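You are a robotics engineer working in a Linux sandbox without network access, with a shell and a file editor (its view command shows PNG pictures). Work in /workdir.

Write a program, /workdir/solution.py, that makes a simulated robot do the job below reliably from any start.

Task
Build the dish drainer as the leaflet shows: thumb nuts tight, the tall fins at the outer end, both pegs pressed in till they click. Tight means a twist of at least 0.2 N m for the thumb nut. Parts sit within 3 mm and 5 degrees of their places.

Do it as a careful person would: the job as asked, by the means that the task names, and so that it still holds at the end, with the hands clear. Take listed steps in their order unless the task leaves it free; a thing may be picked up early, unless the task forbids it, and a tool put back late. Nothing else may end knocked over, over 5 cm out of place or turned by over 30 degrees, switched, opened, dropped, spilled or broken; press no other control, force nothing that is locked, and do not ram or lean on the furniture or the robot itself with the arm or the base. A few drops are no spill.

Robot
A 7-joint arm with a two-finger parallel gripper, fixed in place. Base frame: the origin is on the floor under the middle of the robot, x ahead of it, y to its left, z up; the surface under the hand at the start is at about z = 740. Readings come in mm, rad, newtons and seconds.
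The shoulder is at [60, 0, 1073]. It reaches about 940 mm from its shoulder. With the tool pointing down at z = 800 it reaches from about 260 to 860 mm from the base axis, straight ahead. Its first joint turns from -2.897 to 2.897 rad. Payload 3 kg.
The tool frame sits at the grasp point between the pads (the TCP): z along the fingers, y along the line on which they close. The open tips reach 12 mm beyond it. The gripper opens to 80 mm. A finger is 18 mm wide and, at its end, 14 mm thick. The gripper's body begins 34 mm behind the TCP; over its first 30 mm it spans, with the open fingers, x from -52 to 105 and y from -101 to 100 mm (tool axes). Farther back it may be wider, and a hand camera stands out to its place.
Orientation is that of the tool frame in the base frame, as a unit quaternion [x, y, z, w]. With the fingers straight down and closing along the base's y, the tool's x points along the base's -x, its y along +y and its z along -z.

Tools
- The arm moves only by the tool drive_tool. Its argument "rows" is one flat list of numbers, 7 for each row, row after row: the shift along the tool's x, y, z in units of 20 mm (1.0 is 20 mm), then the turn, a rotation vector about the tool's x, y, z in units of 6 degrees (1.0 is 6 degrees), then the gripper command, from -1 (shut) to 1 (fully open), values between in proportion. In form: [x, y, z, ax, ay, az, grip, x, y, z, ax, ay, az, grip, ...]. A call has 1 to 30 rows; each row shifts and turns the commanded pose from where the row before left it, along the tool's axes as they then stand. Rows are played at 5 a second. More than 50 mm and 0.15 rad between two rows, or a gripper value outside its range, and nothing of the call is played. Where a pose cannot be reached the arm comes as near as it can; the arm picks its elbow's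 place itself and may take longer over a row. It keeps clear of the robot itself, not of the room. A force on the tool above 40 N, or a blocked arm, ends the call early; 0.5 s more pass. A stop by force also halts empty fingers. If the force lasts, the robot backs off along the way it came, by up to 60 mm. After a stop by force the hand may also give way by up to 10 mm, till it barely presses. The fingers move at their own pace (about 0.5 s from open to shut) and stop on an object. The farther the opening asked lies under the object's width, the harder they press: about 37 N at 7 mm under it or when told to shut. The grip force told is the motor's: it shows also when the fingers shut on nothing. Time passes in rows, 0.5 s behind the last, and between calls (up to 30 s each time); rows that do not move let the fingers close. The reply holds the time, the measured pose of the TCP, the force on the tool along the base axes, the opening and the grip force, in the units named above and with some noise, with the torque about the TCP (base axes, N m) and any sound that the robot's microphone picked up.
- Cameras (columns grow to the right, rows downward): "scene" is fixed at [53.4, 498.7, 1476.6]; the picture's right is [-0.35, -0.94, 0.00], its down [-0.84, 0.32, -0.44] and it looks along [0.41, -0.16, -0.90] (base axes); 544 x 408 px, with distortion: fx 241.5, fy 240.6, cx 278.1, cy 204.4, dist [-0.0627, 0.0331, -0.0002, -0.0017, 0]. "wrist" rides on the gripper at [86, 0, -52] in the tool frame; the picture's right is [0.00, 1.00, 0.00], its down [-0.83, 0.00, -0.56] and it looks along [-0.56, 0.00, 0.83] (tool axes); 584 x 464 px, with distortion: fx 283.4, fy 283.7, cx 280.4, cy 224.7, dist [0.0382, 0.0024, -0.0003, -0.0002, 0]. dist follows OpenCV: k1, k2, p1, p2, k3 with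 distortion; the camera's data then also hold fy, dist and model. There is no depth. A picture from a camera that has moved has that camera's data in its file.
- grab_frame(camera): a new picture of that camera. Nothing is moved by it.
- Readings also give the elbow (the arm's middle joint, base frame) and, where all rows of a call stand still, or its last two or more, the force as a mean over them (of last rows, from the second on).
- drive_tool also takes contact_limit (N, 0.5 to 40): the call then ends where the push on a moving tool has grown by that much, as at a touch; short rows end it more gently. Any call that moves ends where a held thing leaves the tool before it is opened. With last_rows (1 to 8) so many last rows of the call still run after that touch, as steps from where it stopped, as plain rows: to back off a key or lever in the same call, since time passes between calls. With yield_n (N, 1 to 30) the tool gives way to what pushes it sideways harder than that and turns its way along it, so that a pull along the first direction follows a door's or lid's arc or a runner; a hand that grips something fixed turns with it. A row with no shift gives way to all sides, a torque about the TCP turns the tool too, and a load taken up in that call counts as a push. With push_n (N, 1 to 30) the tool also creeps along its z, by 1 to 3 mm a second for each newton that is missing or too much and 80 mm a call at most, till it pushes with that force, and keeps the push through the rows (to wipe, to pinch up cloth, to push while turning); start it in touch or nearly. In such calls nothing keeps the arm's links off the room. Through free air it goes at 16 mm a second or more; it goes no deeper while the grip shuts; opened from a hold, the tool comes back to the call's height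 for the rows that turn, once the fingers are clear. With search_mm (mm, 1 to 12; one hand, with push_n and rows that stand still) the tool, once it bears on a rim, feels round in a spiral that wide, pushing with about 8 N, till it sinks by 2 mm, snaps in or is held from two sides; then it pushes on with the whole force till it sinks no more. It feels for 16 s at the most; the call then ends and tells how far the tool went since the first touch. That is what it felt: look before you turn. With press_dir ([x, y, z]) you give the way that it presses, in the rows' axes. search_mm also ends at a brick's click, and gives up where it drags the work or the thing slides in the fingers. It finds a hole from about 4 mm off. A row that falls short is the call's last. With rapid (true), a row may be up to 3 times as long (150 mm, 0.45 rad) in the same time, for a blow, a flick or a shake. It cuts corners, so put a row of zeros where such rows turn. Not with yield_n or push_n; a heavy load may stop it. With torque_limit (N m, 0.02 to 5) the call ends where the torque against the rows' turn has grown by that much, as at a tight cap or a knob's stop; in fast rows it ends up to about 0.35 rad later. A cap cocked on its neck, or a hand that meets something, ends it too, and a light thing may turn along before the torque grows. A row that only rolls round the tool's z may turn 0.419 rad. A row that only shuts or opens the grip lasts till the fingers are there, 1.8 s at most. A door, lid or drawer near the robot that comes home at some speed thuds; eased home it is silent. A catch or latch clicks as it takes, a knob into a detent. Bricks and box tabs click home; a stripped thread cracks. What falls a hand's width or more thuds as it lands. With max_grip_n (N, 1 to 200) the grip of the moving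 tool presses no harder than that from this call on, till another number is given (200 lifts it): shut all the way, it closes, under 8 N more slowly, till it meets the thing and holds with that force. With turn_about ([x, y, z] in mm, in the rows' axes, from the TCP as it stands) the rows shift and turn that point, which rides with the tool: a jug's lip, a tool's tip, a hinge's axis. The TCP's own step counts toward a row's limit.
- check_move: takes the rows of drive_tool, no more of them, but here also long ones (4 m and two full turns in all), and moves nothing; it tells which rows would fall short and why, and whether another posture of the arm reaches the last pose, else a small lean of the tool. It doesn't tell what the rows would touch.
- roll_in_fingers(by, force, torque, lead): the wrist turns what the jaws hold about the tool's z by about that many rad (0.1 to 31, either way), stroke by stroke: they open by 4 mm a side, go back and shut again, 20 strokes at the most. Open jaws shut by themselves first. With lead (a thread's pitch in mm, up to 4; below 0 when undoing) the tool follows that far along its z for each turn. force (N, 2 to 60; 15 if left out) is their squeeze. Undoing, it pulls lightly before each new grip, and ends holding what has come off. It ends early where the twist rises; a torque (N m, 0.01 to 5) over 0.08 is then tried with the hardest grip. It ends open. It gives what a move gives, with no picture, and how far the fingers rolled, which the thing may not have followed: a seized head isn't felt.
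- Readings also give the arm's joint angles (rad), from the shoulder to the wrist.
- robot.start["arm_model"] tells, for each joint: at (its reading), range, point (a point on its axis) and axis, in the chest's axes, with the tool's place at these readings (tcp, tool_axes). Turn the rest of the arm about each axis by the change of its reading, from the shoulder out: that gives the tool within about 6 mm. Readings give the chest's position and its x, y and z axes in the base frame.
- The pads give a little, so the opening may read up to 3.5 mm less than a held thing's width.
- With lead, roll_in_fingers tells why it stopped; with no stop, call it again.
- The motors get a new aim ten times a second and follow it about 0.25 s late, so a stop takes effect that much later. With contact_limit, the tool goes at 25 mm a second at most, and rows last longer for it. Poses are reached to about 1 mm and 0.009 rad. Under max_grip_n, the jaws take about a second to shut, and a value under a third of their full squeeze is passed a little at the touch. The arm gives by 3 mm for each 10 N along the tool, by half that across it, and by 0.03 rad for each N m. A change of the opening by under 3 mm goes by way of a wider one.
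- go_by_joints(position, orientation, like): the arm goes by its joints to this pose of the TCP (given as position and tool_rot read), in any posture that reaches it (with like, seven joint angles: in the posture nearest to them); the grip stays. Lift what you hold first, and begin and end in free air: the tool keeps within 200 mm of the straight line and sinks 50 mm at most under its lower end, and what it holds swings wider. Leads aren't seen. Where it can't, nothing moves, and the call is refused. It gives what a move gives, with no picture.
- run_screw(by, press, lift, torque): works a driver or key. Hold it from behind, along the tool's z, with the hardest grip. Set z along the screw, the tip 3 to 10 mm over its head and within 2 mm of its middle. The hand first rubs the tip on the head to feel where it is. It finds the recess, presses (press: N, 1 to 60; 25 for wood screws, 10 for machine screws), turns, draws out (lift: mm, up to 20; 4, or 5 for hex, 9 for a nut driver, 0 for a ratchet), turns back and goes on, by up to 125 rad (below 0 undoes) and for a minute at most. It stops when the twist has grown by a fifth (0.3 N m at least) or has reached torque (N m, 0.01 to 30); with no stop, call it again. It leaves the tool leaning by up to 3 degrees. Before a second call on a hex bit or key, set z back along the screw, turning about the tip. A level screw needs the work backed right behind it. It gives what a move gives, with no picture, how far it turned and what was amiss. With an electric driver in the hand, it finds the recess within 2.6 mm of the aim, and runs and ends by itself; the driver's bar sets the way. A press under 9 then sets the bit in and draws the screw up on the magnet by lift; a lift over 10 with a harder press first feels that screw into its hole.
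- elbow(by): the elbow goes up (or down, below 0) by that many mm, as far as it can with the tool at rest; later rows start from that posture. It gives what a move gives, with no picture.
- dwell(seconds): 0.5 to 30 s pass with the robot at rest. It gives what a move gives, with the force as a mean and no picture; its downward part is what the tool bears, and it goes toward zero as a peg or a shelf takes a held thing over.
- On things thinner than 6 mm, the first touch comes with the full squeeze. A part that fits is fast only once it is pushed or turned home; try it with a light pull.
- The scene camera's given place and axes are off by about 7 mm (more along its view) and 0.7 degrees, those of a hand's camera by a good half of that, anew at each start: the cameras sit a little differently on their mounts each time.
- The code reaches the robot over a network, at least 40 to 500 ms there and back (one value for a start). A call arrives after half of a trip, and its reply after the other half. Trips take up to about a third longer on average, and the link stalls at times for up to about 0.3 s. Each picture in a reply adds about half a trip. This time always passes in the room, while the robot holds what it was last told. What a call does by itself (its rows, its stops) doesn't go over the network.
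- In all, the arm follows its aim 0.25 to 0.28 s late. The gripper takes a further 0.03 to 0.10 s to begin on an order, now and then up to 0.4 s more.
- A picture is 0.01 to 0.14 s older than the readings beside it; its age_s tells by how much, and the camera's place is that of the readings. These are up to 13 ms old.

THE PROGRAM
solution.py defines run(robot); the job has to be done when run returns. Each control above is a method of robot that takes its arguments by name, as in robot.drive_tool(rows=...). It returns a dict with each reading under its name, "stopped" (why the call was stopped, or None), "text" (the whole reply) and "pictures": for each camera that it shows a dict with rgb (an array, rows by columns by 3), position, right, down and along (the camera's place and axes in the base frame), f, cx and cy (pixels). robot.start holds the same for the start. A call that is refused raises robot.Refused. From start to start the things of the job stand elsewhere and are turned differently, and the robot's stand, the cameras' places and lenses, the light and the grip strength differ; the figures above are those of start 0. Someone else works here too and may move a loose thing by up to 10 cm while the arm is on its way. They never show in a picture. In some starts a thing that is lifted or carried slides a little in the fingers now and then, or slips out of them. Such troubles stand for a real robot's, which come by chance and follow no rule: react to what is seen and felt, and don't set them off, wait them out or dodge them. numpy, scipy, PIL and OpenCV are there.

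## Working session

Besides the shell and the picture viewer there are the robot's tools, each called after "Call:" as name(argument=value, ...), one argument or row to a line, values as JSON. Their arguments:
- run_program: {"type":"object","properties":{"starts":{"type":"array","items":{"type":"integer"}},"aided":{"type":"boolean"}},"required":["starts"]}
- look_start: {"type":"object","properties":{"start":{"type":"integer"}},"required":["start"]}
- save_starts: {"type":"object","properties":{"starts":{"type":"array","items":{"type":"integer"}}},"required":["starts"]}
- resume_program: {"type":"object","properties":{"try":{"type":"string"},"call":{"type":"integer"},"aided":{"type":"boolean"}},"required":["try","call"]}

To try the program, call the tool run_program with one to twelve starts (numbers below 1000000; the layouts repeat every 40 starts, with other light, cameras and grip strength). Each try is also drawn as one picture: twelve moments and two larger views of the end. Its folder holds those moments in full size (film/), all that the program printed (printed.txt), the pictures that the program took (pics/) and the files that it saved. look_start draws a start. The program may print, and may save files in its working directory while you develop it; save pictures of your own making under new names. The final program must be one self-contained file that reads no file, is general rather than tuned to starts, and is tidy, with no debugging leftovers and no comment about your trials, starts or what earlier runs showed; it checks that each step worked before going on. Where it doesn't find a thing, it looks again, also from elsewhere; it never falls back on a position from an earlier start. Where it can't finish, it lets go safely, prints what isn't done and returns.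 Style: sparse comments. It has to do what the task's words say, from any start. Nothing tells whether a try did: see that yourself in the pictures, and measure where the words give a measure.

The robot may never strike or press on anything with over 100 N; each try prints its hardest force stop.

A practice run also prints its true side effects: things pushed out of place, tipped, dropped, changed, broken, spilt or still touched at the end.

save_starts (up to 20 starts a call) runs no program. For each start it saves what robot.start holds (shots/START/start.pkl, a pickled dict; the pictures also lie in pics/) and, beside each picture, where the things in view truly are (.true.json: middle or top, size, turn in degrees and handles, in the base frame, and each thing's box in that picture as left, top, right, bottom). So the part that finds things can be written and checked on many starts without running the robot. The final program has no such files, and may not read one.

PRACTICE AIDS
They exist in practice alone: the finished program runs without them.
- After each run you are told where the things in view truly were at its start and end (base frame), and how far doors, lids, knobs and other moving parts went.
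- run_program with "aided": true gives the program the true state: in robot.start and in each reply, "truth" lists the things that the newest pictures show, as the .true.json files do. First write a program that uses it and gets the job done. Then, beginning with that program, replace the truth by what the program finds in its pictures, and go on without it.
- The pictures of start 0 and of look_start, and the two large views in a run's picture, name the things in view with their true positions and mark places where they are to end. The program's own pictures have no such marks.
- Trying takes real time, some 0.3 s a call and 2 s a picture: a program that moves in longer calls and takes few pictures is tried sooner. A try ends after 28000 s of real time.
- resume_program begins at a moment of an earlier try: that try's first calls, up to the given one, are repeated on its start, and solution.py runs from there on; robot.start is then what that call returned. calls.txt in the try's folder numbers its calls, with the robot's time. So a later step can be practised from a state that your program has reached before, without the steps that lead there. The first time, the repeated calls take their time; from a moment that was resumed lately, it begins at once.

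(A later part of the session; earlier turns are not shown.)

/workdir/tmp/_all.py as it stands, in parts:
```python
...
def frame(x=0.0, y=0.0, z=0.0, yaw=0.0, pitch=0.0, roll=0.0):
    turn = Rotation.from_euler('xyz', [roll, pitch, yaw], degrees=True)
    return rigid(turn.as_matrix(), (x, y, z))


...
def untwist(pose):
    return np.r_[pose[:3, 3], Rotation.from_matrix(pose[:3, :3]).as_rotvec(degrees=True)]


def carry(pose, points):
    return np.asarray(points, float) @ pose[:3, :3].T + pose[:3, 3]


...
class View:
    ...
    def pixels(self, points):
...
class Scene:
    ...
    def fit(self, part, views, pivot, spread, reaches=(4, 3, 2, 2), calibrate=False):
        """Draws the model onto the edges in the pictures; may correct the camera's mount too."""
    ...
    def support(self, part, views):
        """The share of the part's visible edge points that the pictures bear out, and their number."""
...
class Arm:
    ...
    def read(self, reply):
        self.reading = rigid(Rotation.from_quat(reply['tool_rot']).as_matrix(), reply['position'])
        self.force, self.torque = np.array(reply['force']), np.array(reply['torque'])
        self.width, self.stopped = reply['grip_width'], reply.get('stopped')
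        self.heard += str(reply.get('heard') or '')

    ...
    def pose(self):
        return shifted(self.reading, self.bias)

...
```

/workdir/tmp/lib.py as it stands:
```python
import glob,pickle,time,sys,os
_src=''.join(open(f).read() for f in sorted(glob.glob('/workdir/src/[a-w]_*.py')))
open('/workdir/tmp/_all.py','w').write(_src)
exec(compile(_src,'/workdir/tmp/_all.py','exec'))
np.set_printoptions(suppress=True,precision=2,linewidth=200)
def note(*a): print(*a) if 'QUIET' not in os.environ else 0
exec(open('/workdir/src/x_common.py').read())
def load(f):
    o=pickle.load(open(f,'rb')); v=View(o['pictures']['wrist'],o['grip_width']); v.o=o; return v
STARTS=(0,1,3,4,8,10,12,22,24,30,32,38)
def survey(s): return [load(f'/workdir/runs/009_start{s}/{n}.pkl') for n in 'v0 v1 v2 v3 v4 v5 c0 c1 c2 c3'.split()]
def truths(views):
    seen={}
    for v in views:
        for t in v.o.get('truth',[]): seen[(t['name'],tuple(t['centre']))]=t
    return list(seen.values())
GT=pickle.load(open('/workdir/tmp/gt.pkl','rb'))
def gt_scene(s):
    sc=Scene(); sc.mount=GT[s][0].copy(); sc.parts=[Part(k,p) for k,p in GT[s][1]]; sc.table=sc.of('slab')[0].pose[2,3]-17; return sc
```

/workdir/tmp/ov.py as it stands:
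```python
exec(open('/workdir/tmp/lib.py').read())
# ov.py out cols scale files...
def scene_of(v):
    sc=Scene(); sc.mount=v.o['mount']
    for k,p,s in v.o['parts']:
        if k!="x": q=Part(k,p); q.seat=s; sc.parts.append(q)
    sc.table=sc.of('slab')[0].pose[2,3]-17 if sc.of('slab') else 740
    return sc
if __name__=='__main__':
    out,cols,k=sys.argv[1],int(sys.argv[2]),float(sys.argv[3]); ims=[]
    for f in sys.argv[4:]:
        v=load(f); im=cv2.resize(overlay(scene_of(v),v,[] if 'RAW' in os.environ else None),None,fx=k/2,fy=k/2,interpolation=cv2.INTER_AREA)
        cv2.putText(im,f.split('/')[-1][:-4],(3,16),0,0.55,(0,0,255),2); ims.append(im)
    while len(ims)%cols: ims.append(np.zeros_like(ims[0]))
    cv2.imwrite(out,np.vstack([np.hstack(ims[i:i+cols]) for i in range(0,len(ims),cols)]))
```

```bash
cd /workdir; cat > tmp/x2.py <<'E'
import os; os.environ['QUIET']='1'
__name__='x'; exec(open('/workdir/tmp/ov.py').read())
# body edge
for f in ['027_start102/p0024','027_start104/p0191','027_start109/p0588','027_start110/p0726','027_start105/p0022','027_start107/p0022']:
    fs=sorted(glob.glob('runs/'+f.split('/')[0]+'/p*.pkl'))[12]
    v=load(fs); m=v.o['mount']
    col=v.rgb[380:,270:290].mean((1,2)); g=np.abs(np.diff(col)); 
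    print(f,380+np.argsort(-g)[:3],[v.pixels(carry(inv(m),p))[1].round() for p in ((22,0,-34),(24,0,-34),(26,0,-34),(30,0,-38))])
v0=load('runs/027_start110/p0732.pkl'); h=v0.o['held']; base=inv(v0.tool)@v0.o['parts'][h][1]
ims=[]
for n in (732,742,751,759):
    v=load(f'runs/027_start110/p0{n}.pkl'); sc=scene_of(v); part=sc.parts[v.o['held']]; out=[]
    for a in range(-30,31,6):
        part.pose=v.tool@frame(pitch=a)@base
        sc.fit(part,[v],v.tool,(2,0.15,2,0.2,3,0.2),(8,6,4,3,2,2)); s=sc.support(part,[v]); out.append((round(s[0],2),s[1],untwist(inv(v.tool)@part.pose@inv(base)).round(1)))
    print(n); [print('   ',o) for o in sorted(out,key=lambda o:-o[0])[:4]]
E
OMP_NUM_THREADS=1 python3 tmp/x2.py; python3 tmp/ov.py tmp/o1.png 3 1.0 runs/027_start110/p0726.pkl runs/027_start110/p0732.pkl runs/027_start110/p0742.pkl
```

```text
027_start102/p0024 [428 429 430] [np.float64(411.0), np.float64(406.0), np.float64(401.0), np.float64(414.0)]
027_start104/p0191 [447 446 442] [np.float64(428.0), np.float64(423.0), np.float64(419.0), np.float64(434.0)]
027_start109/p0588 [390 454 426] [np.float64(455.0), np.float64(451.0), np.float64(446.0), np.float64(466.0)]
027_start110/p0726 [448 447 439] [np.float64(463.0), np.float64(458.0), np.float64(454.0), np.float64(478.0)]
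027_start105/p0022 [441 399 400] [np.float64(493.0), np.float64(488.0), np.float64(483.0), np.float64(516.0)]
027_start107/p0022 [434 435 423] [np.float64(495.0), np.float64(491.0), np.float64(487.0), np.float64(518.0)]
732
    (np.float64(0.81), 97, array([-1. ,  0. ,  0.9, -0. , -0.2, -0. ]))
    (np.float64(0.65), 37, array([-0.1, -0. , -0. , -0. , 30.1, -0. ]))
    (np.float64(0.63), 97, array([-0.2,  0. ,  1.6, -0. , -3.7,  0. ]))
    (np.float64(0.61), 41, array([ 0.6, -0. ,  0. , -0. , 24.5, -0.1]))
742
    (np.float64(0.94), 63, array([-0.2,  0. , -1. ,  0. ,  5.1,  0. ]))
    (np.float64(0.89), 62, array([ 0.1,  0. , -2.7, -0.1,  2.8,  0. ]))
    (np.float64(0.67), 39, array([-0.8, -0. ,  0. ,  0. , 29.4, -0.1]))
    (np.float64(0.62), 52, array([-0.1, -0. , -0.3,  0. , 18.3, -0. ]))
751
    (np.float64(0.96), 51, array([-0.6,  0. , -0.6, -0.1,  6.6,  0. ]))
    (np.float64(0.64), 53, array([ 0.6,  0. ,  0.3, -0. , 12.2,  0. ]))
    (np.float64(0.61), 41, array([ 0. , -0. , -0.1,  0. , 24.2, -0.1]))
    (np.float64(0.57), 53, array([-0.2, -0. , -0.3,  0. , 18.2, -0. ]))
759
    (np.float64(0.81), 64, array([-0.6,  0. , -0.7, -0.1,  6.5,  0. ]))
    (np.float64(0.54), 93, array([-1.1,  0.1, -3.2, -0.1, -5. ,  0.1]))
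    (np.float64(0.51), 49, array([ 0.2,  0. ,  0.5, -0. , 11.1,  0. ]))
    (np.float64(0.48), 106, array([  0.6,   0.1,   1.1,  -0.1, -23.7,   0.1]))
```

View /workdir/tmp/o1.png

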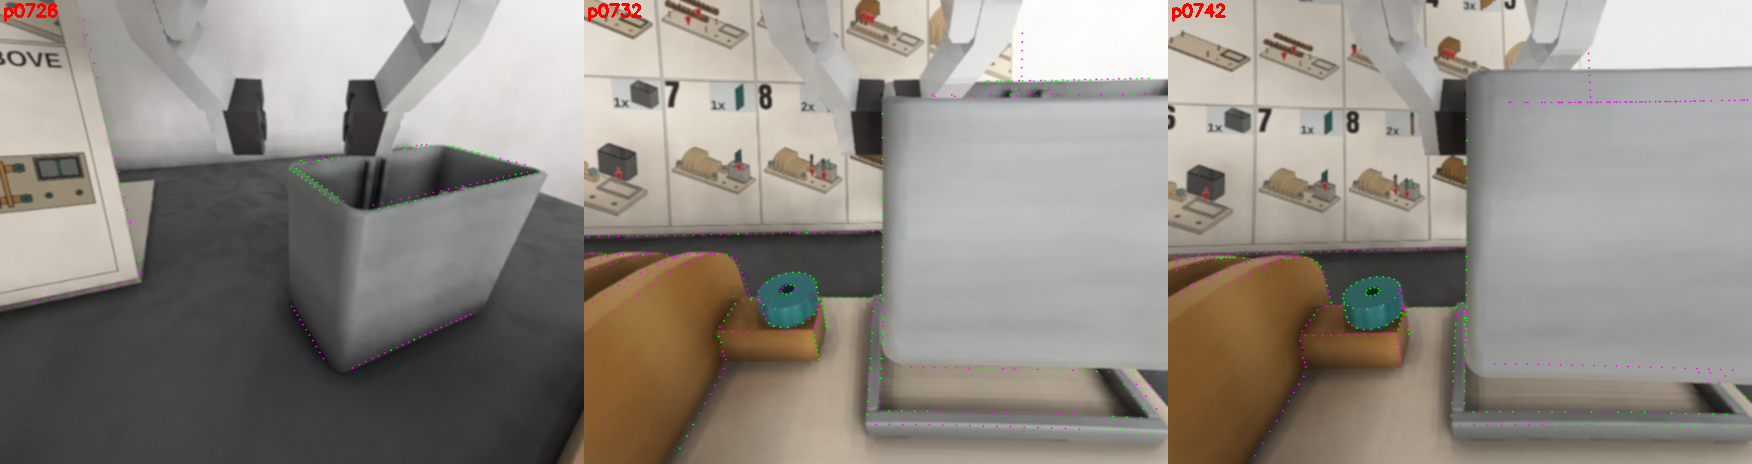

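```bash
cd /workdir; cat > tmp/x2.py <<'E'
import os; os.environ['QUIET']='1'
__name__='x'; exec(open('/workdir/tmp/ov.py').read())
import re
nums=lambda s:[float(x) for x in re.findall(r'-?\d+\.?\d*',s)]
out=[]
for d in sorted(glob.glob('runs/02[47]_*')):
    fs=sorted(glob.glob(d+'/p*.pkl'))[10::4]
    if len(fs)<8: continue
    os_=[pickle.load(open(f,'rb')) for f in fs]
    col=np.median([np.abs(np.diff(o['pictures']['wrist']['rgb'][380:,275:285].astype(float).mean((1,2)))) for o in os_],axis=0)
    v=load(fs[-1]); out.append((int(380+np.flatnonzero(col>max(3,0.3*col.max()))[0]) if col.max()>3 else 464,int(v.pixels(carry(inv(v.o['mount']),(24,0,-34)))[1]),round(v.centre[1])))
print(out)
for d in sorted(glob.glob('runs/02[0-7]_*')):
    try: L=open(d+'/log.txt').read().splitlines()
    except: continue
    cur='';first=False
    for i,l in enumerate(L[:-3]):
        if ' pick ' in l: cur=l.split()[2]; first=True; st='stray' if 'lifted' in ''.join(L[i:i+8]) else ''
        if 'in hand' in l and 'in hand' not in L[i-1] and 'in hand' in L[i+1]:
            a,b=nums(l.split('hand')[1]),nums(L[i+1].split('hand')[1])
            if b[0]>a[0]+0.1 and first and not st and max(map(abs,b[1:]))>1.2:
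                nxt=[nums(x.split('[')[1])[2] for x in L[i+2:i+6] if 'down [' in x][:2]
                print(d[5:8],d[14:],cur,a[0],b[0],[b[1],b[3],b[5]],nxt)
            first=False
E
OMP_NUM_THREADS=1 python3 tmp/x2.py
```

```text
[(464, 500, 225), (464, 467, 225), (464, 473, 225), (464, 487, 225), (464, 494, 225), (464, 441, 225), (464, 466, 225), (464, 516, 225), (464, 470, 225), (464, 480, 225), (390, 406, 225), (464, 532, 225), (446, 423, 225), (415, 488, 225), (448, 421, 225), (464, 491, 225), (464, 459, 225), (464, 450, 225), (464, 458, 225), (464, 525, 225), (464, 465, 225), (464, 451, 225)]
020 44 nut 0.71 0.85 [-3.6, 2.5, -1.2] [2.9, 3.1]
020 44 nut 0.69 0.88 [-3.4, 1.4, -0.7] [3.9, 3.9]
020 44 nut 0.68 0.9 [-3.5, 1.5, -1.2] [3.4, 3.5]
020 44 nut 0.63 0.85 [-3.8, 1.8, -1.0] [3.1, 3.1]
020 46 nut 0.68 0.88 [-2.6, 1.5, -0.4] [4.0, 4.1]
020 46 nut 0.71 0.88 [-3.1, 1.7, -1.1] [4.0, 4.0]
020 46 nut 0.76 0.88 [-3.6, 2.0, -0.9] [3.0, 3.0]
020 46 nut 0.63 0.83 [-3.6, 1.5, -0.5] [3.6, 3.6]
020 46 short 0.62 0.74 [-0.6, 2.0, 0.8] [-1.1]
021 59 nut 0.68 0.82 [-2.0, 0.8, -0.4] [-1.4]
021 59 nut 0.74 0.88 [-0.2, -1.1, 1.7] [-0.6]
021 61 nut 0.14 0.95 [0.5, 3.4, -1.1] [0.1]
021 61 nut 0.56 0.86 [-0.5, 2.4, 1.1] [0.1]
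021 61 tall 0.58 0.85 [-6.7, 4.7, 4.8] [4.2, 4.1]
021 62 tall 0.55 0.97 [-0.5, 8.5, 0.3] [-0.8]
021 63 nut 0.67 0.88 [-0.9, 1.7, -0.3] [-0.7]
021 66 tall 0.59 0.96 [0.0, 3.3, -0.2] [0.5]
021 66 short 0.84 1.0 [-3.9, 4.9, -6.5] [0.6]
023 68 tall 0.77 0.89 [-3.2, -1.0, 2.8] [12.8, 2.7]
023 69 tall 0.74 0.99 [-3.9, -0.4, 1.1] [1.1]
023 71 short 0.59 1.0 [1.4, 7.9, -1.9] [-1.1]
023 72 tall 0.69 0.97 [-7.2, -0.9, 1.4] [1.3]
023 73 peg 0.82 0.94 [5.1, 0.8, 0.0] [-0.0]
023 73 peg 0.46 1.0 [-3.8, 0.0, 4.3] [-1.1]
023 74 tall 0.55 1.0 [-4.3, -1.1, 0.9] [1.6]
023 75 short 0.62 0.94 [-9.8, 2.4, 8.5] [10.9, 10.6]
023 78 tall 0.6 1.0 [-1.4, 5.3, 0.9] [0.6]
023 78 short 0.7 0.98 [-0.4, 3.2, 0.4] [4.8, 4.8]
023 78 short 0.62 0.98 [1.0, 3.4, -0.8] [-2.3]
023 78 peg 0.45 0.94 [9.8, 1.8, -0.2] [-0.6]
023 79 tall 0.54 1.0 [-6.5, 0.0, 1.6] [2.2]
024 81 short 0.69 0.84 [1.2, 1.6, -1.4] [-1.7]
024 81 short 0.79 0.9 [0.8, 1.7, -1.2] [-2.6]
024 84 short 0.6 0.83 [0.9, 3.3, 0.4] [8.9, -1.1]
024 86 short 0.69 0.92 [-1.6, 6.6, 1.2] [-0.9]
024 88 tall 0.46 0.88 [-6.5, 5.9, 3.9] [14.7, 4.1]
024 88 short 0.67 0.98 [0.7, 5.6, -0.6] [-2.0]
024 88 short 0.57 1.0 [-0.8, 3.9, 0.4] [6.2, 6.0]
024 88 short 0.87 0.98 [-1.2, 1.4, -0.5] [4.8, -0.3]
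024 89 tall 0.53 0.98 [-0.7, 7.5, 0.7] [8.0, 6.3]
024 91 short 0.87 0.98 [1.9, 1.4, -2.2] [-0.9]
026 101 tall 0.63 0.94 [-3.1, 4.8, 2.4] [2.4]
026 93 short 0.57 0.93 [-0.7, 5.4, 0.3] [-1.8]
026 93 short 0.62 0.91 [2.9, 6.6, -4.2] [0.8]
026 94 short 0.66 0.99 [-5.2, 8.4, 4.8] [-1.9]
026 94 short 0.81 0.97 [-0.1, 1.8, -0.7] [-1.1]
027 105 short 0.64 0.86 [1.4, 2.2, -1.7] [3.6, 3.2]
027 105 short 0.62 0.74 [4.8, 7.6, -5.4] [-2.5]
027 105 short 0.68 0.82 [2.1, 1.0, -2.2] [16.6, 16.5]
027 110 holder 0.8 0.94 [-6.4, 9.2, 5.7] [8.2, 8.1]
027 113 nut 0.65 0.93 [0.3, 1.6, 0.7] [0.3]
```

```bash
cd /workdir; ls; wc -l src/*.py; cat src/a_head.py src/b_shapes.py src/c_view.py
```

```text
build.py
pics
runs
shots
solution.py
src
start0
tmp
   107 src/a_head.py
   268 src/b_shapes.py
    81 src/c_view.py
   188 src/d_scene.py
   228 src/e_find.py
   151 src/e_later.py
   134 src/f_arm.py
   339 src/g_plan.py
   594 src/h_job.py
    16 src/x_common.py
    32 src/y_dev.py
  2138 total
"""Builds the dish drainer.

Every part has a small 3D model. The models are fitted to the edges in wrist pictures, and they
tell the planner where the hand has room. Lengths are in mm, angles in degrees, poses are 4x4.
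"""
import contextlib
import functools
import itertools

import cv2
import numpy as np
from numpy.linalg import inv, norm
from scipy.spatial import cKDTree
from scipy.spatial.transform import Rotation

UP = np.array([0.0, 0.0, 1.0])
SHOULDER = np.array([60.0, 0.0, 1073.0])
TABLE = 740.0
SLAB_THICKNESS = 17.0
RAIL_HEIGHT = 22.0
RAIL_MIDDLE = -72.0
RAIL_SIDES = (-45.0, 45.0)
HOLES = (-104.0, 104.0)
NOTCHES = [27.0 * (i - 2.5) for i in range(6)]
STUDS = [(RAIL_MIDDLE + x, y) for x in HOLES for y in RAIL_SIDES]
STUD_HEIGHT = 33.0
SOCKETS = [(85.0, -42.0), (160.0, -42.0)]
FRAME = (124.8, 38.2)
RACK_SLOTS = [34.0 * (i - 2.5) for i in range(6)]
STAND_SLOTS = (('divider', -56.0, 18.0), ('peg', 0.0, 6.0), ('peg', 56.0, 6.0))
FIN_HEIGHTS = {'tall fin': 95.0, 'short fin': 62.0}
STOCK = {'rack': 1, 'stand': 1, 'rail': 2, 'nut': 4, 'tall fin': 3, 'short fin': 3, 'holder': 1,
         'divider': 1, 'peg': 2}


class Failed(Exception):
    """The job cannot go on."""


class NoWay(Failed):
    """No grip leads from where a part lies to where it should go."""


class Setback(Exception):
    """A step went wrong and may be tried again."""


def frame(x=0.0, y=0.0, z=0.0, yaw=0.0, pitch=0.0, roll=0.0):
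    turn = Rotation.from_euler('xyz', [roll, pitch, yaw], degrees=True)
    return rigid(turn.as_matrix(), (x, y, z))


def rigid(axes, origin):
    pose = np.eye(4)
    pose[:3, :3], pose[:3, 3] = axes, origin
    return pose


def twist(six):
    return rigid(Rotation.from_rotvec(six[3:], degrees=True).as_matrix(), six[:3])


def untwist(pose):
    return np.r_[pose[:3, 3], Rotation.from_matrix(pose[:3, :3]).as_rotvec(degrees=True)]


def carry(pose, points):
    return np.asarray(points, float) @ pose[:3, :3].T + pose[:3, 3]


def shifted(pose, by):
    return rigid(pose[:3, :3], pose[:3, 3] + by)


def unit(vector):
    return vector / (norm(vector) + 1e-9)


def cross(a, b):
    return np.array([a[1] * b[2] - a[2] * b[1], a[2] * b[0] - a[0] * b[2], a[0] * b[1] - a[1] * b[0]])


def heading(vector):
    return np.degrees(np.arctan2(vector[1], vector[0]))


def angle(a, b):
    return np.degrees(np.arctan2(norm(cross(a, b)), a @ b))


def spaced(low, high, step):
    return np.linspace(low, high, max(1, int(np.ceil(abs(high - low) / step))) + 1)


def ring(x, y, radius, count):
    turn = np.arange(count) * 2 * np.pi / count
    return np.c_[x + radius * np.cos(turn), y + radius * np.sin(turn)]


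def oblong(x0, x1, y0, y1):
    return np.array([(x0, y0), (x1, y0), (x1, y1), (x0, y1)], float)


HAND_DOWN = frame(pitch=180)
CAMERA_MOUNT = rigid(frame(pitch=-34.2, yaw=0)[:3, :3] @ frame(yaw=90)[:3, :3], (86.4, 0.0, -52.0))


class Shape:
    """Edges to look for, convex solids that hide things, and coloured points on the surface."""

    def __init__(self, colour, step=4.0):
        self.colour, self.step = colour, step
        self.points, self.tangents, self.skin = (np.zeros((0, 3)) for _ in range(3))
        self.paint = np.zeros(0, object)
        self.curves, self.solids = [], []

    def line(self, a, b, step=None):
        a, b = np.array(a, float), np.array(b, float)
        length = norm(b - a)
        count, spare = max(1, round(length / (step or self.step))), min(1.0, length / 3)
        along = spare + (length - 2 * spare) * (np.arange(count) + 0.5) / count
        self.points = np.vstack([self.points, a + np.outer(along / length, b - a)])
        self.tangents = np.vstack([self.tangents, np.tile((b - a) / length, (count, 1))])

    def loop(self, corners, z):
        for a, b in zip(corners, np.roll(corners, 1, 0)):
            self.line((*a, z), (*b, z))

    def circle(self, x, y, z, radius, count):
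        self.loop(ring(x, y, radius / np.cos(np.pi / count), count), z)

    def prism(self, corners, z0, z1, colour=None, pose=np.eye(4), step=5.0):
        sides = np.roll(corners, -1, 0) - corners
        normals = np.c_[sides[:, 1], -sides[:, 0]] / norm(sides, axis=1)[:, None]
        limits = (normals * corners).sum(1)
        planes = np.r_[np.c_[normals, 0 * limits, -limits], [[0, 0, 1, -z1], [0, 0, -1, z0]]]
        self.solids.append(planes @ inv(pose))
        rim = np.vstack([a + np.outer(spaced(0, norm(d), step)[:-1] / norm(d), d)
                         for a, d in zip(corners, sides)])
        spans = [spaced(low, high, step) for low, high in zip(corners.min(0), corners.max(0))]
        grid = np.array(list(itertools.product(*spans)))
        grid = grid[(grid @ normals.T - limits).max(1) < -1]
        layers = [(rim, z) for z in spaced(z0, z1, step)] + [(grid, z0), (grid, z1)]
        skin = np.vstack([np.c_[flat, np.full(len(flat), z)] for flat, z in layers])
        self.skin = np.vstack([self.skin, carry(pose, skin)])
        self.paint = np.r_[self.paint, [colour or self.colour] * len(skin)]
        self.low, self.high = self.skin.min(0), self.skin.max(0)
        self.middle, self.inner = (self.low + self.high) / 2, self.skin.clip(self.low + 2, self.high - 2)

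    def block(self, x0, x1, y0, y1, z0, z1, colour=None):
        self.prism(oblong(x0, x1, y0, y1), z0, z1, colour)
        self.loop(oblong(x0, x1, y0, y1), z1)

    def rod(self, x, y, radius, z0, z1, colour=None, bare=(0.0, 0.0)):
        self.prism(ring(x, y, radius - 0.1, 10), z0, z1, colour)
        self.curves.append((ring(x, y, radius, 60), spaced(z0 + bare[0], z1 - bare[1], self.step), frame()))

    def edges(self, eye):
        """Edge points and their directions, with the outlines of curved faces as seen from the eye."""
        points, tangents = [self.points], [self.tangents]
        for profile, heights, pose in self.curves:
            rays = (profile - (eye @ pose[:3, :3])[:2]) @ (1, 1j)
            bearing = np.angle(rays / (rays.mean() + 1e-9))
            for end in (bearing.argmin(), bearing.argmax()) if np.ptp(bearing) < 2.8 else ():
                points.append(carry(pose, np.c_[np.tile(profile[end], (len(heights), 1)), heights]))
                tangents.append(np.tile(pose[:3, 2], (len(heights), 1)))
        return np.vstack(points), np.vstack(tangents)

    def hides(self, points, eye, grow):
        rays, middle = eye - points, self.middle
        along = np.clip(((middle - points) * rays).sum(1) / (rays * rays).sum(1), 0, 1)
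        miss = norm(points + along[:, None] * rays - middle, axis=1)
        near = np.flatnonzero(miss < norm(self.high - middle) + 3)
        hidden = np.zeros(len(points), bool)
        for planes in self.solids if len(near) else []:
            rate = rays[near] @ planes[:, :3].T
            rate[rate == 0] = 1e-9
            cut = (grow - planes[:, 3] - points[near] @ planes[:, :3].T) / rate
            enter = np.where(rate < 0, cut, 0).max(1)
            hidden[near] |= np.maximum(enter, 0) < np.minimum(np.where(rate > 0, cut, 1).min(1), 1)
        return hidden


def slab_shape():
    shape = Shape('pale', 5.0)
    shape.block(-195, 195, -80, 80, -SLAB_THICKNESS, 0)
    for x, y in STUDS:
        shape.rod(x, y, 3.0, 0, STUD_HEIGHT, 'any', bare=(6, 4))
    for x, y in SOCKETS:
        shape.circle(x, y, 0, 8.2, 16)
    x, y = FRAME
    for a, b in ((51, 30), (55.8, 34.8)):
        shape.loop(oblong(x - a, x + a, y - b, y + b), 9)
    for side in (-1, 1):
        shape.prism(oblong(-2.4, 2.4, -34.8, 34.8) + (x + 53.4 * side, y), 0, 9, 'grey')
        shape.prism(oblong(-51, 51, -2.4, 2.4) + (x, y + 32.4 * side), 0, 9, 'grey')
    return shape


def rail_shape():
    shape = Shape('wood')
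    floor = 12.2
    cuts = [-115.5] + [x + side for x in NOTCHES for side in (-5.5, 5.5)] + [115.5]
    shape.prism(oblong(-115.5, 115.5, -10, 10), 0, floor)
    shape.loop(oblong(-115.5, 115.5, -10, 10), 0)
    for x0, x1 in zip(cuts[::2], cuts[1::2]):
        shape.block(x0, x1, -10, 10, floor, RAIL_HEIGHT)
    for y in (-10, 10):
        for x0, x1 in zip(cuts[1::2], cuts[2::2]):
            shape.line((x0, y, floor), (x1, y, floor))
        for x in cuts:
            shape.line((x, y, floor * (abs(x) < 100)), (x, y, RAIL_HEIGHT))
    for x, z in itertools.product(HOLES, (0, RAIL_HEIGHT)):
        shape.circle(x, 0, z, 3.2, 10)
    return shape


def nut_shape():
    shape = Shape('teal')
    for z, radius, count in ((15.8, 12.2, 24), (15.8, 3.1, 10), (5, 12.2, 24), (0, 7.9, 16), (0, 3.1, 10)):
        shape.circle(0, 0, z, radius, count)
    shape.rod(0, 0, 12.3, 5, 15.8, bare=(2, 2))
    shape.rod(0, 0, 7.9, 0, 5, bare=(1, 1))
    return shape


def fin_shape(height):
    shape = Shape('wood')
    arch = ring(0, 0, 1, 192)[:97] * (66, 30) + (0, height - 30)
    foot = [(-66, 0)] + [(y + dy, z) for y in RAIL_SIDES for dy, z in
                         ((-10.8, 0), (-10.8, 10.6), (10.8, 10.6), (10.8, 0))] + [(66, 0)]
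    outline = np.vstack([arch[::4], foot])
    for x in (-5, 5):
        for a, b in zip(outline, np.roll(outline, 1, 0)):
            shape.line((x, *a), (x, *b))
    for y in (-66, 66):
        shape.line((-5, y, 0), (5, y, 0), step=1.2)
    upright = frame(yaw=90, roll=90)
    shape.curves.append((np.vstack([arch, (-66, 0), (66, 0)]), np.linspace(-4, 4, 7), upright))
    shape.prism(np.vstack([arch[::8], (-66, 10.6), (66, 10.6)]), -5, 5, pose=upright)
    for y0, y1 in ((-66, -55.8), (-34.2, 34.2), (55.8, 66)):
        shape.prism(oblong(-5, 5, y0, y1), 0, 10.6)
    return shape


def holder_shape():
    shape = Shape('grey')
    for side in (-1, 1):
        for inset, z in ((0, 82), (3, 82), (0, 0)):
            shape.line((-43, side * (29 - inset), z), (43, side * (29 - inset), z))
            shape.line((side * (50 - inset), -22, z), (side * (50 - inset), 22, z))
        shape.prism(oblong(-47, 47, -1.5, 1.5) + (0, side * 27.5), 0, 82)
        shape.prism(oblong(-1.5, 1.5, -26, 26) + (side * 48.5, 0), 0, 82)
    shape.prism(oblong(-47, 47, -26, 26), 0, 3, step=8.0)
    corners = np.vstack([ring(x, y, 7, 32) for x, y in oblong(-43, 43, -22, 22)])
    shape.curves.append((corners, spaced(4, 78, 5), frame()))
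    return shape


def divider_shape():
    shape = Shape('teal')
    corners = oblong(-2.5, 2.5, -25, 25)
    shape.prism(corners, 0, 102)
    for z in (0, 102):
        for side in (-1, 1):
            shape.line((2.5 * side, -25, z), (2.5 * side, 25, z))
            shape.line((-2.5, 25 * side, z), (2.5, 25 * side, z), step=1.0)
    for corner in corners:
        shape.line((*corner, 0), (*corner, 102))
    return shape


def peg_shape():
    shape = Shape('wood')
    shape.rod(0, 0, 4.2, 0, 12, 'any', bare=(2, 2))
    shape.rod(0, 0, 7.5, 12, 104.4, bare=(4, 4))
    shape.rod(0, 0, 8.47, 104.4, 119, 'teal', bare=(2, 3))
    shape.prism(ring(0, 0, 3.5, 10), 119, 124.2, 'teal')
    for z, radius in ((0, 4.2), (12, 7.5), (104.4, 8.47)):
        shape.circle(0, 0, z, radius, 16)
    return shape


def rack_shape():
    shape = Shape('wood', 5.0)
    shape.block(-110, 110, -68, 68, 0, 8)
    for x in np.arange(-3, 4) * 34.0:
        shape.prism(oblong(max(x - 11, -110), min(x + 11, 110), -20, 20), 8, 24)
    return shape


def stand_shape():
    shape = Shape('wood', 5.0)
    shape.block(-85, 85, -32, 32, 0, 18)
    for x in (-63, -49):
        shape.block(x - 3.5, x + 3.5, -25, 25, 18, 36)
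    for _, x, _ in STAND_SLOTS[1:]:
        shape.circle(x, 0, 18, 5.6, 16)
    return shape


LEAFLET = frame(z=4, pitch=30)


def leaflet_shape():
    shape = Shape('pale', 8.0)
    corners = carry(LEAFLET, [(0, -211, 0), (0, 211, 0), (0, 211, 302), (0, -211, 302)])
    for a, b in zip(corners, np.roll(corners, 1, 0)):
        shape.line(a, b)
    shape.prism(oblong(0, 4, -211, 211), 0, 302, pose=LEAFLET, step=9.0)
    return shape


SHAPES = {'slab': slab_shape(), 'rail': rail_shape(), 'nut': nut_shape(),
          'holder': holder_shape(), 'divider': divider_shape(), 'peg': peg_shape(),
          'rack': rack_shape(), 'stand': stand_shape(), 'leaflet': leaflet_shape(),
          **{kind: fin_shape(height) for kind, height in FIN_HEIGHTS.items()}}


ROUND = ('nut', 'peg')
# These stand loosely in a slot or a hole, and may lean there.
SLOTTED = (*FIN_HEIGHTS, 'divider', 'peg')
# Pitch and roll of the ways in which each part can lie.
RESTS = {kind: [(0, 0), (90, 0), (-90, 0)] for kind in STOCK}
RESTS['nut'] += [(180, 0)]
RESTS['rail'] = RESTS['holder'] = RESTS['nut'] + [(0, 90), (0, -90)]
# How far above its seat a part first meets the drainer.
ENGAGE = {'rail': 33, 'nut': 11, 'tall fin': 21, 'short fin': 21, 'holder': 9, 'divider': 79, 'peg': 11.4}


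def resting(kind, pitch=0.0, roll=0.0, lift=0.0):
    pose = frame(pitch=pitch, roll=roll)
    skin = carry(pose, SHAPES[kind].skin)
    return shifted(pose, (*-(skin.min(0) + skin.max(0))[:2] / 2, lift - skin[:, 2].min()))


@functools.lru_cache(None)
def twins(kind):
    """The turns that leave a part looking the same."""
    turns = [frame(yaw=yaw) for yaw in range(0, 360, 15 if kind in ROUND else 180)]
    return turns + [turn @ frame(z=102, roll=180) for turn in turns if kind == 'divider']


FLARE = 0.48


def finger_shape(width):
    """Both fingers in the tool frame: straight tips, flaring out further back."""
    shape = Shape('any')
    for yaw in (0, 180):
        pose = frame(yaw=yaw) @ frame(y=width / 2, yaw=90, roll=90)
        shape.prism(oblong(0, 15, -7, 12), -10, 10, pose=pose, step=30)
        shape.prism(np.array([(8, -50), (35, -50), (15, -7), (3, -7)]), -11, 11, pose=pose, step=30)
    return shape


BODY_BOXES = np.array([[(-24, -101, -50), (24, 101, -34)], [(-32, -102, -105), (32, 102, -50)],
                       [(70, -22, -85), (113, 22, -44)], [(30, -22, -115), (95, 22, -70)],
                       [(-56, -22, -105), (-30, 22, -49)], [(-56, -56, -260), (56, 56, -100)]])


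class Part:
    def __init__(self, kind, pose):
        self.kind, self.shape, self.pose = kind, SHAPES[kind], pose
        self.seat, self.stray = None, False

    @property
    def middle(self):
        return carry(self.pose, self.shape.middle)

    @property
    def skin(self):
        return carry(self.pose, self.shape.skin)


def ramp(value, low, high):
    return np.clip((value - low) / (high - low), 0, 1)


def sample(image, pixels, how=cv2.INTER_LINEAR):
    flat = pixels.reshape(-1, 2).astype(np.float32)
    grid = np.resize(flat, (len(flat) // 1024 + 1, 1024, 2))
    values = cv2.remap(image, grid, None, how, borderMode=cv2.BORDER_REPLICATE)
    depth = image.shape[2:]
    return values.reshape(-1, *depth)[:len(flat)].reshape(pixels.shape[:-1] + depth)


def edge_field(image, blur, strong):
    """Edge strength, up to one, along twice the edge's angle; clutter then sums to nothing."""
    image = cv2.GaussianBlur(image, (0, 0), 0.8)
    dx, dy = (cv2.Sobel(image, cv2.CV_32F, i, 1 - i) / 8 for i in (1, 0))
    field = np.dstack([(dx * dx - dy * dy).sum(2), 2 * (dx * dy).sum(2)])
    field /= (dx * dx + dy * dy).sum(2)[..., None] + strong ** 2
    return cv2.GaussianBlur(field, (0, 0), blur)


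def doubled(normals):
    return np.stack([normals[..., 0] ** 2 - normals[..., 1] ** 2,
                     2 * normals[..., 0] * normals[..., 1]], -1)


class View:
    """One wrist picture, with the poses of the tool, the fingers and what they carry."""

    def __init__(self, picture, width):
        axes = np.column_stack([picture[key] for key in ('right', 'down', 'along')])
        camera = rigid(Rotation.from_matrix(axes).as_matrix(), picture['position'])
        self.tool = camera @ inv(CAMERA_MOUNT)
        self.focus = np.array([picture['f'], picture.get('fy', picture['f'])])
        self.centre = np.array([picture['cx'], picture['cy']])
        self.lens = picture.get('dist', np.zeros(5))
        self.rgb = np.asarray(picture['rgb'], np.float32)[..., :3]
        self.size = np.array(self.rgb.shape[1::-1])
        self.smooth = cv2.GaussianBlur(255 * (self.rgb / 255) ** 1.6, (0, 0), 0.7)
        self.field = edge_field(self.rgb, 1.2, 5.0)
        self.fingers, self.carried = finger_shape(width), {}

    def pixels(self, points):
        x, y = np.moveaxis(points[..., :2] / np.maximum(points[..., 2:], 1), -1, 0)
        k1, k2, p1, p2, k3 = self.lens
        r = np.minimum(x * x + y * y, 4)
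        gain = 1 + r * (k1 + r * (k2 + r * k3))
        return self.centre + self.focus * np.stack(
            [x * gain + 2 * p1 * x * y + p2 * (r + 2 * x * x),
             y * gain + 2 * p2 * x * y + p1 * (r + 2 * y * y)], -1)

    def covers(self, points):
        pixels = self.pixels(points)
        inside = (pixels > 4) & (pixels < self.size - (5, 14))
        return inside.all(-1) & (points[..., 2] > 20)

    def free(self, mount):
        """A mask of the picture without its border and the fingers."""
        mask = np.zeros(self.size[::-1], np.float32)
        mask[5:-14, 5:-5] = 1
        pixels = self.pixels(carry(inv(mount), self.fingers.skin)).clip(-2000, 2000)
        for finger in np.split(pixels.astype(np.int32), 2):
            cv2.fillConvexPoly(mask, cv2.convexHull(finger), 0)
        return cv2.erode(mask, np.ones((7, 7), np.uint8))

    def nearest_edges(self, pixels, normals, reach):
        """How far along each normal the likeliest edge lies, and how strong it is."""
        steps = np.arange(-reach - 1.5, reach + 1.51, 0.5)
        lines = pixels[:, None] + steps[:, None] * normals[:, None]
        sideways = (normals[:, ::-1] * (-1, 1))[:, None]
        profile = sum(sample(self.smooth, lines + k * sideways, cv2.INTER_CUBIC) for k in (-1, 0, 1))
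        slope = norm(profile[:, 4:] - profile[:, :-4], axis=2) / 6
        before, here, after, steps = slope[:, :-2], slope[:, 1:-1], slope[:, 2:], steps[3:-3]
        merit = np.sqrt(here) * np.exp(-(steps / reach) ** 2) * (here >= before) * (here > after)
        best = np.arange(len(pixels)), merit.argmax(1)
        bend = np.minimum(before[best] - 2 * here[best] + after[best], -1e-6)
        found = merit[best] > 0
        offsets = steps[best[1]] + 0.25 * (before[best] - after[best]) / bend * found
        return offsets, here[best] * found
```

```bash
cd /workdir; cat src/d_scene.py
```

```text
ON_TABLE = np.array([10.0, 10.0, 0.2, 0.05, 0.05, 8.0])


class Scene:
    """The parts as far as they are known, and the means to measure them in pictures."""

    def __init__(self):
        self.parts = []
        self.mount = CAMERA_MOUNT.copy()
        self.table, self.border = TABLE, None
        self.tint = np.ones(3)

    def of(self, kind):
        return [part for part in self.parts if part.kind == kind]

    def loose(self, kind):
        return [part for part in self.of(kind) if part.seat is None]

    def lacks(self, kind):
        return len(self.of(kind)) < STOCK[kind]

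    def balance(self, views):
        """Takes the grey table top as the neutral colour."""
        rgb = np.vstack([view.rgb[view.size[1] // 3::4, ::4].reshape(-1, 3) for view in views])
        grey = (np.ptp(rgb, axis=1) < 0.25 * rgb.max(1)) & (abs(rgb.mean(1) - 90) < 45)
        self.tint = np.median(rgb[grey] / rgb[grey].mean(1, keepdims=True), axis=0)

    def shade(self, rgb, colour):
        """How much like the named colour these pixels are, from 0 to 1."""
        red, green, blue = np.moveaxis(rgb / self.tint.astype(np.float32) + 3, -1, 0)
        warmth = (red - blue) / (red + blue)
        wood, teal = ramp(warmth, 0.16, 0.25), ramp((green - red) / (green + red), 0.06, 0.14)
        if colour in ('wood', 'teal'):
            return wood if colour == 'wood' else teal
        return (1 - wood) * (1 - teal) * (ramp(green, 110, 145) if colour == 'pale'
                                          else ramp(warmth, 0.09, 0.05))

    def in_sight(self, points, view, own=None):
        camera = view.tool @ self.mount
        seen = view.covers(carry(inv(camera), points))
        screens = [(view.fingers, view.tool, 1.5)]
        screens += [(part.shape, view.carried.get(part, part.pose), 0.3)
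                    for part in self.parts if part is not own]
        screens += [(own.shape, own.pose, -0.3)] if own else []
        for shape, pose, grow in screens:
            if seen.any():
                back = inv(pose)
                seen[seen] = ~shape.hides(carry(back, points[seen]), carry(back, camera[:3, 3]), grow)
        return seen

    def outline(self, part, view):
        """The part's visible edge points: in the room, in the picture, and their normals there."""
        camera = view.tool @ self.mount
        points, tangents = part.shape.edges(carry(inv(part.pose), camera[:3, 3]))
        points, tangents = carry(part.pose, points), tangents @ part.pose[:3, :3].T
        local = carry(inv(camera), points)
        pixels = view.pixels(local)
        along = view.pixels(local + 0.5 * tangents @ camera[:3, :3]) - pixels
        length = norm(along, axis=1)
        keep = self.in_sight(points, view, part) & (length * local[:, 2] > 0.12 * view.focus[0])
        return points[keep], pixels[keep], along[keep, ::-1] * (-1, 1) / length[keep, None]

    def search(self, part, views, pivot, spans, count=9):
        """Moves the part to the best of a grid of poses around the pivot."""
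        grid = np.array(list(itertools.product(
            *[np.linspace(-span, span, count) if span else [0.0] for span in spans])))
        turns = Rotation.from_rotvec(grid[:, 3:], degrees=True).as_matrix()
        merit = np.zeros(len(grid))
        for view in views:
            points, _, normals = self.outline(part, view)
            skip = len(points) // 150 + 1
            moved = carry(inv(pivot), points[::skip]) @ turns.transpose(0, 2, 1) + grid[:, None, :3]
            pixels = view.pixels(carry(inv(view.tool @ self.mount) @ pivot, moved))
            merit += skip * (sample(view.field, pixels) * doubled(normals[::skip])).sum((1, 2))
        best = grid[np.argmax(merit - 1e-3 * norm(grid, axis=1))]
        part.pose = pivot @ twist(best) @ inv(pivot) @ part.pose

    def fit(self, part, views, pivot, spread, reaches=(4, 3, 2, 2), calibrate=False):
        """Draws the model onto the edges in the pictures; may correct the camera's mount too."""
        first, mount = part.pose, self.mount
        stiffness = 1 / np.r_[spread, [10, 10, 10, 1, 1, 1] if calibrate else [1e-4] * 6] ** 2
        change = np.zeros(12)
        for reach in reaches:
            slopes, misses, weights = [np.zeros((0, 12))], [[]], [[]]
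            for view in views:
                points, pixels, normals = self.outline(part, view)
                if not len(points):
                    continue
                offsets, strength = view.nearest_edges(pixels, normals, reach)
                camera = view.tool @ self.mount
                local = carry(inv(camera), points)
                pull = np.column_stack([((view.pixels(local + 0.1 * axis) - pixels) * normals).sum(1)
                                        for axis in np.eye(3)]) / 0.1
                push = pull @ camera[:3, :3].T @ pivot[:3, :3]
                lever = carry(inv(pivot), points) - change[:3]
                slopes.append(np.c_[push, np.radians(np.cross(lever, push)),
                                    -pull, -np.radians(np.cross(local, pull))])
                misses.append(offsets)
                weights.append(ramp(strength, 2, 12))
            slopes, misses, weights = map(np.concatenate, (slopes, misses, weights))
            step = np.zeros(12)
            for width in np.geomspace(reach, max(0.5, reach / 5), 10):
                trust = weights / (1 + ((slopes @ step - misses) / width) ** 2) ** 2
                step = np.linalg.solve(slopes.T @ (slopes * trust[:, None]) + np.diag(stiffness),
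                                       slopes.T @ (trust * misses) - stiffness * change)
            change += step
            part.pose = pivot @ twist(change[:6]) @ inv(pivot) @ first
            self.mount = mount @ twist(change[6:])

    def support(self, part, views):
        """The share of the part's visible edge points that the pictures bear out, and their number."""
        hits = total = 0
        for view in views:
            _, pixels, normals = self.outline(part, view)
            if len(pixels):
                offsets, strength = view.nearest_edges(pixels, normals, 2)
                aligned = (sample(view.field, pixels) * doubled(normals)).sum(1) > 0.05
                hits += np.sum((abs(offsets) < 1.3) & (strength > 2.5) & aligned)
                total += len(pixels)
        return hits / max(total, 1), total

    def hue(self, part, views):
        """How far the part's visible surface has the colours it should have, from 0 to 1."""
        shape, skip = part.shape, len(part.shape.skin) // 300 + 1
        paint, inner = shape.paint[::skip], shape.inner[::skip]
        shades = {colour: [] for colour in set(paint) - {'any'}}
        for view in views:
            seen = self.in_sight(part.skin[::skip], view, part)
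            rgb = sample(view.rgb, view.pixels(carry(inv(view.tool @ self.mount) @ part.pose, inner)))
            for colour, found in shades.items():
                found.extend(self.shade(rgb[seen & (paint == colour)], colour))
        weights = [min(len(found), 20) + 1e-6 for found in shades.values()]
        return np.average([np.mean(found or 0) for found in shades.values()], weights=weights)

    def likeness(self, part, views):
        share, count = self.support(part, views)
        return share * ramp(self.hue(part, views), 0.15, 0.6) * ramp(count, 0, 16)

    def best_views(self, part, views, count=4):
        def worth(view):
            distance = norm((view.tool @ self.mount)[:3, 3] - part.middle)
            return len(self.outline(part, view)[0]) / distance
        return sorted(views, key=worth, reverse=True)[:count]

    def settle(self, part, views, span=6.0, turn=3.0):
        """Fits a part that is roughly placed on level ground, and tells how well it is seen."""
        views = self.best_views(part, views)
        pivot = frame(*part.middle)
        self.search(part, views, pivot, (span, span, 0, 0, 0, turn * (part.kind not in ROUND)))
        self.fit(part, views, pivot, ON_TABLE * (1, 1, 1, 1, 1, 0.01 if part.kind in ROUND else 1))
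        return self.likeness(part, views)

    def refine(self, part, views):
        """Fits a part that is known well; it is moved to other edges only for a clearly better match."""
        start, trials = part.pose, []
        for span, penalty in ((0, 0.0), (4, 0.05)):
            part.pose = start
            trials.append((self.settle(part, views, span, span / 2) - penalty, part.pose))
        if part.kind in SLOTTED and start[2, 2] > 0.9:
            part.pose, sideways = start, 16.0 * (part.kind == 'peg')
            self.search(part, views, start, (0, 0, 0, sideways, 16, 0), 25)
            self.fit(part, views, start, (1, 1, 0.3, 0.1 + sideways / 4, 4, 0.5))
            trials.append((self.likeness(part, views) - 0.12, part.pose))
        likeness, part.pose = max(trials, key=lambda trial: trial[0])
        return likeness

    def overlaps(self, part):
        points = carry(part.pose, part.shape.inner[::3])
        inside = np.zeros(len(points), bool)
        for other in self.parts:
            local = carry(inv(other.pose), points)
            for planes in other.shape.solids:
                inside |= (local @ planes[:, :3].T + planes[:, 3]).max(1) < 0.5
        return inside.mean() > 0.2

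    def is_reversed(self, holder, views):
        """Whether the holder's ends are mixed up: the open one shows light and shade, the base is plain."""
        votes = 0.0
        for view, (z, sign) in itertools.product(views, ((83, -1), (-1, 1))):
            points = carry(holder.pose, [(x, y, z) for x in range(-40, 41, 5) for y in range(-20, 21, 5)])
            camera, seen = view.tool @ self.mount, self.in_sight(points, view, holder)
            if seen.mean() > 0.3:
                grey = sample(view.rgb, view.pixels(carry(inv(camera), points[seen]))).mean(1)
                facing = abs(unit(camera[:3, 3] - points.mean(0)) @ holder.pose[:3, 2])
                votes += sign * facing * np.clip(grey.std() / grey.mean() - 0.12, -0.1, 0.1)
        return votes > 0
```

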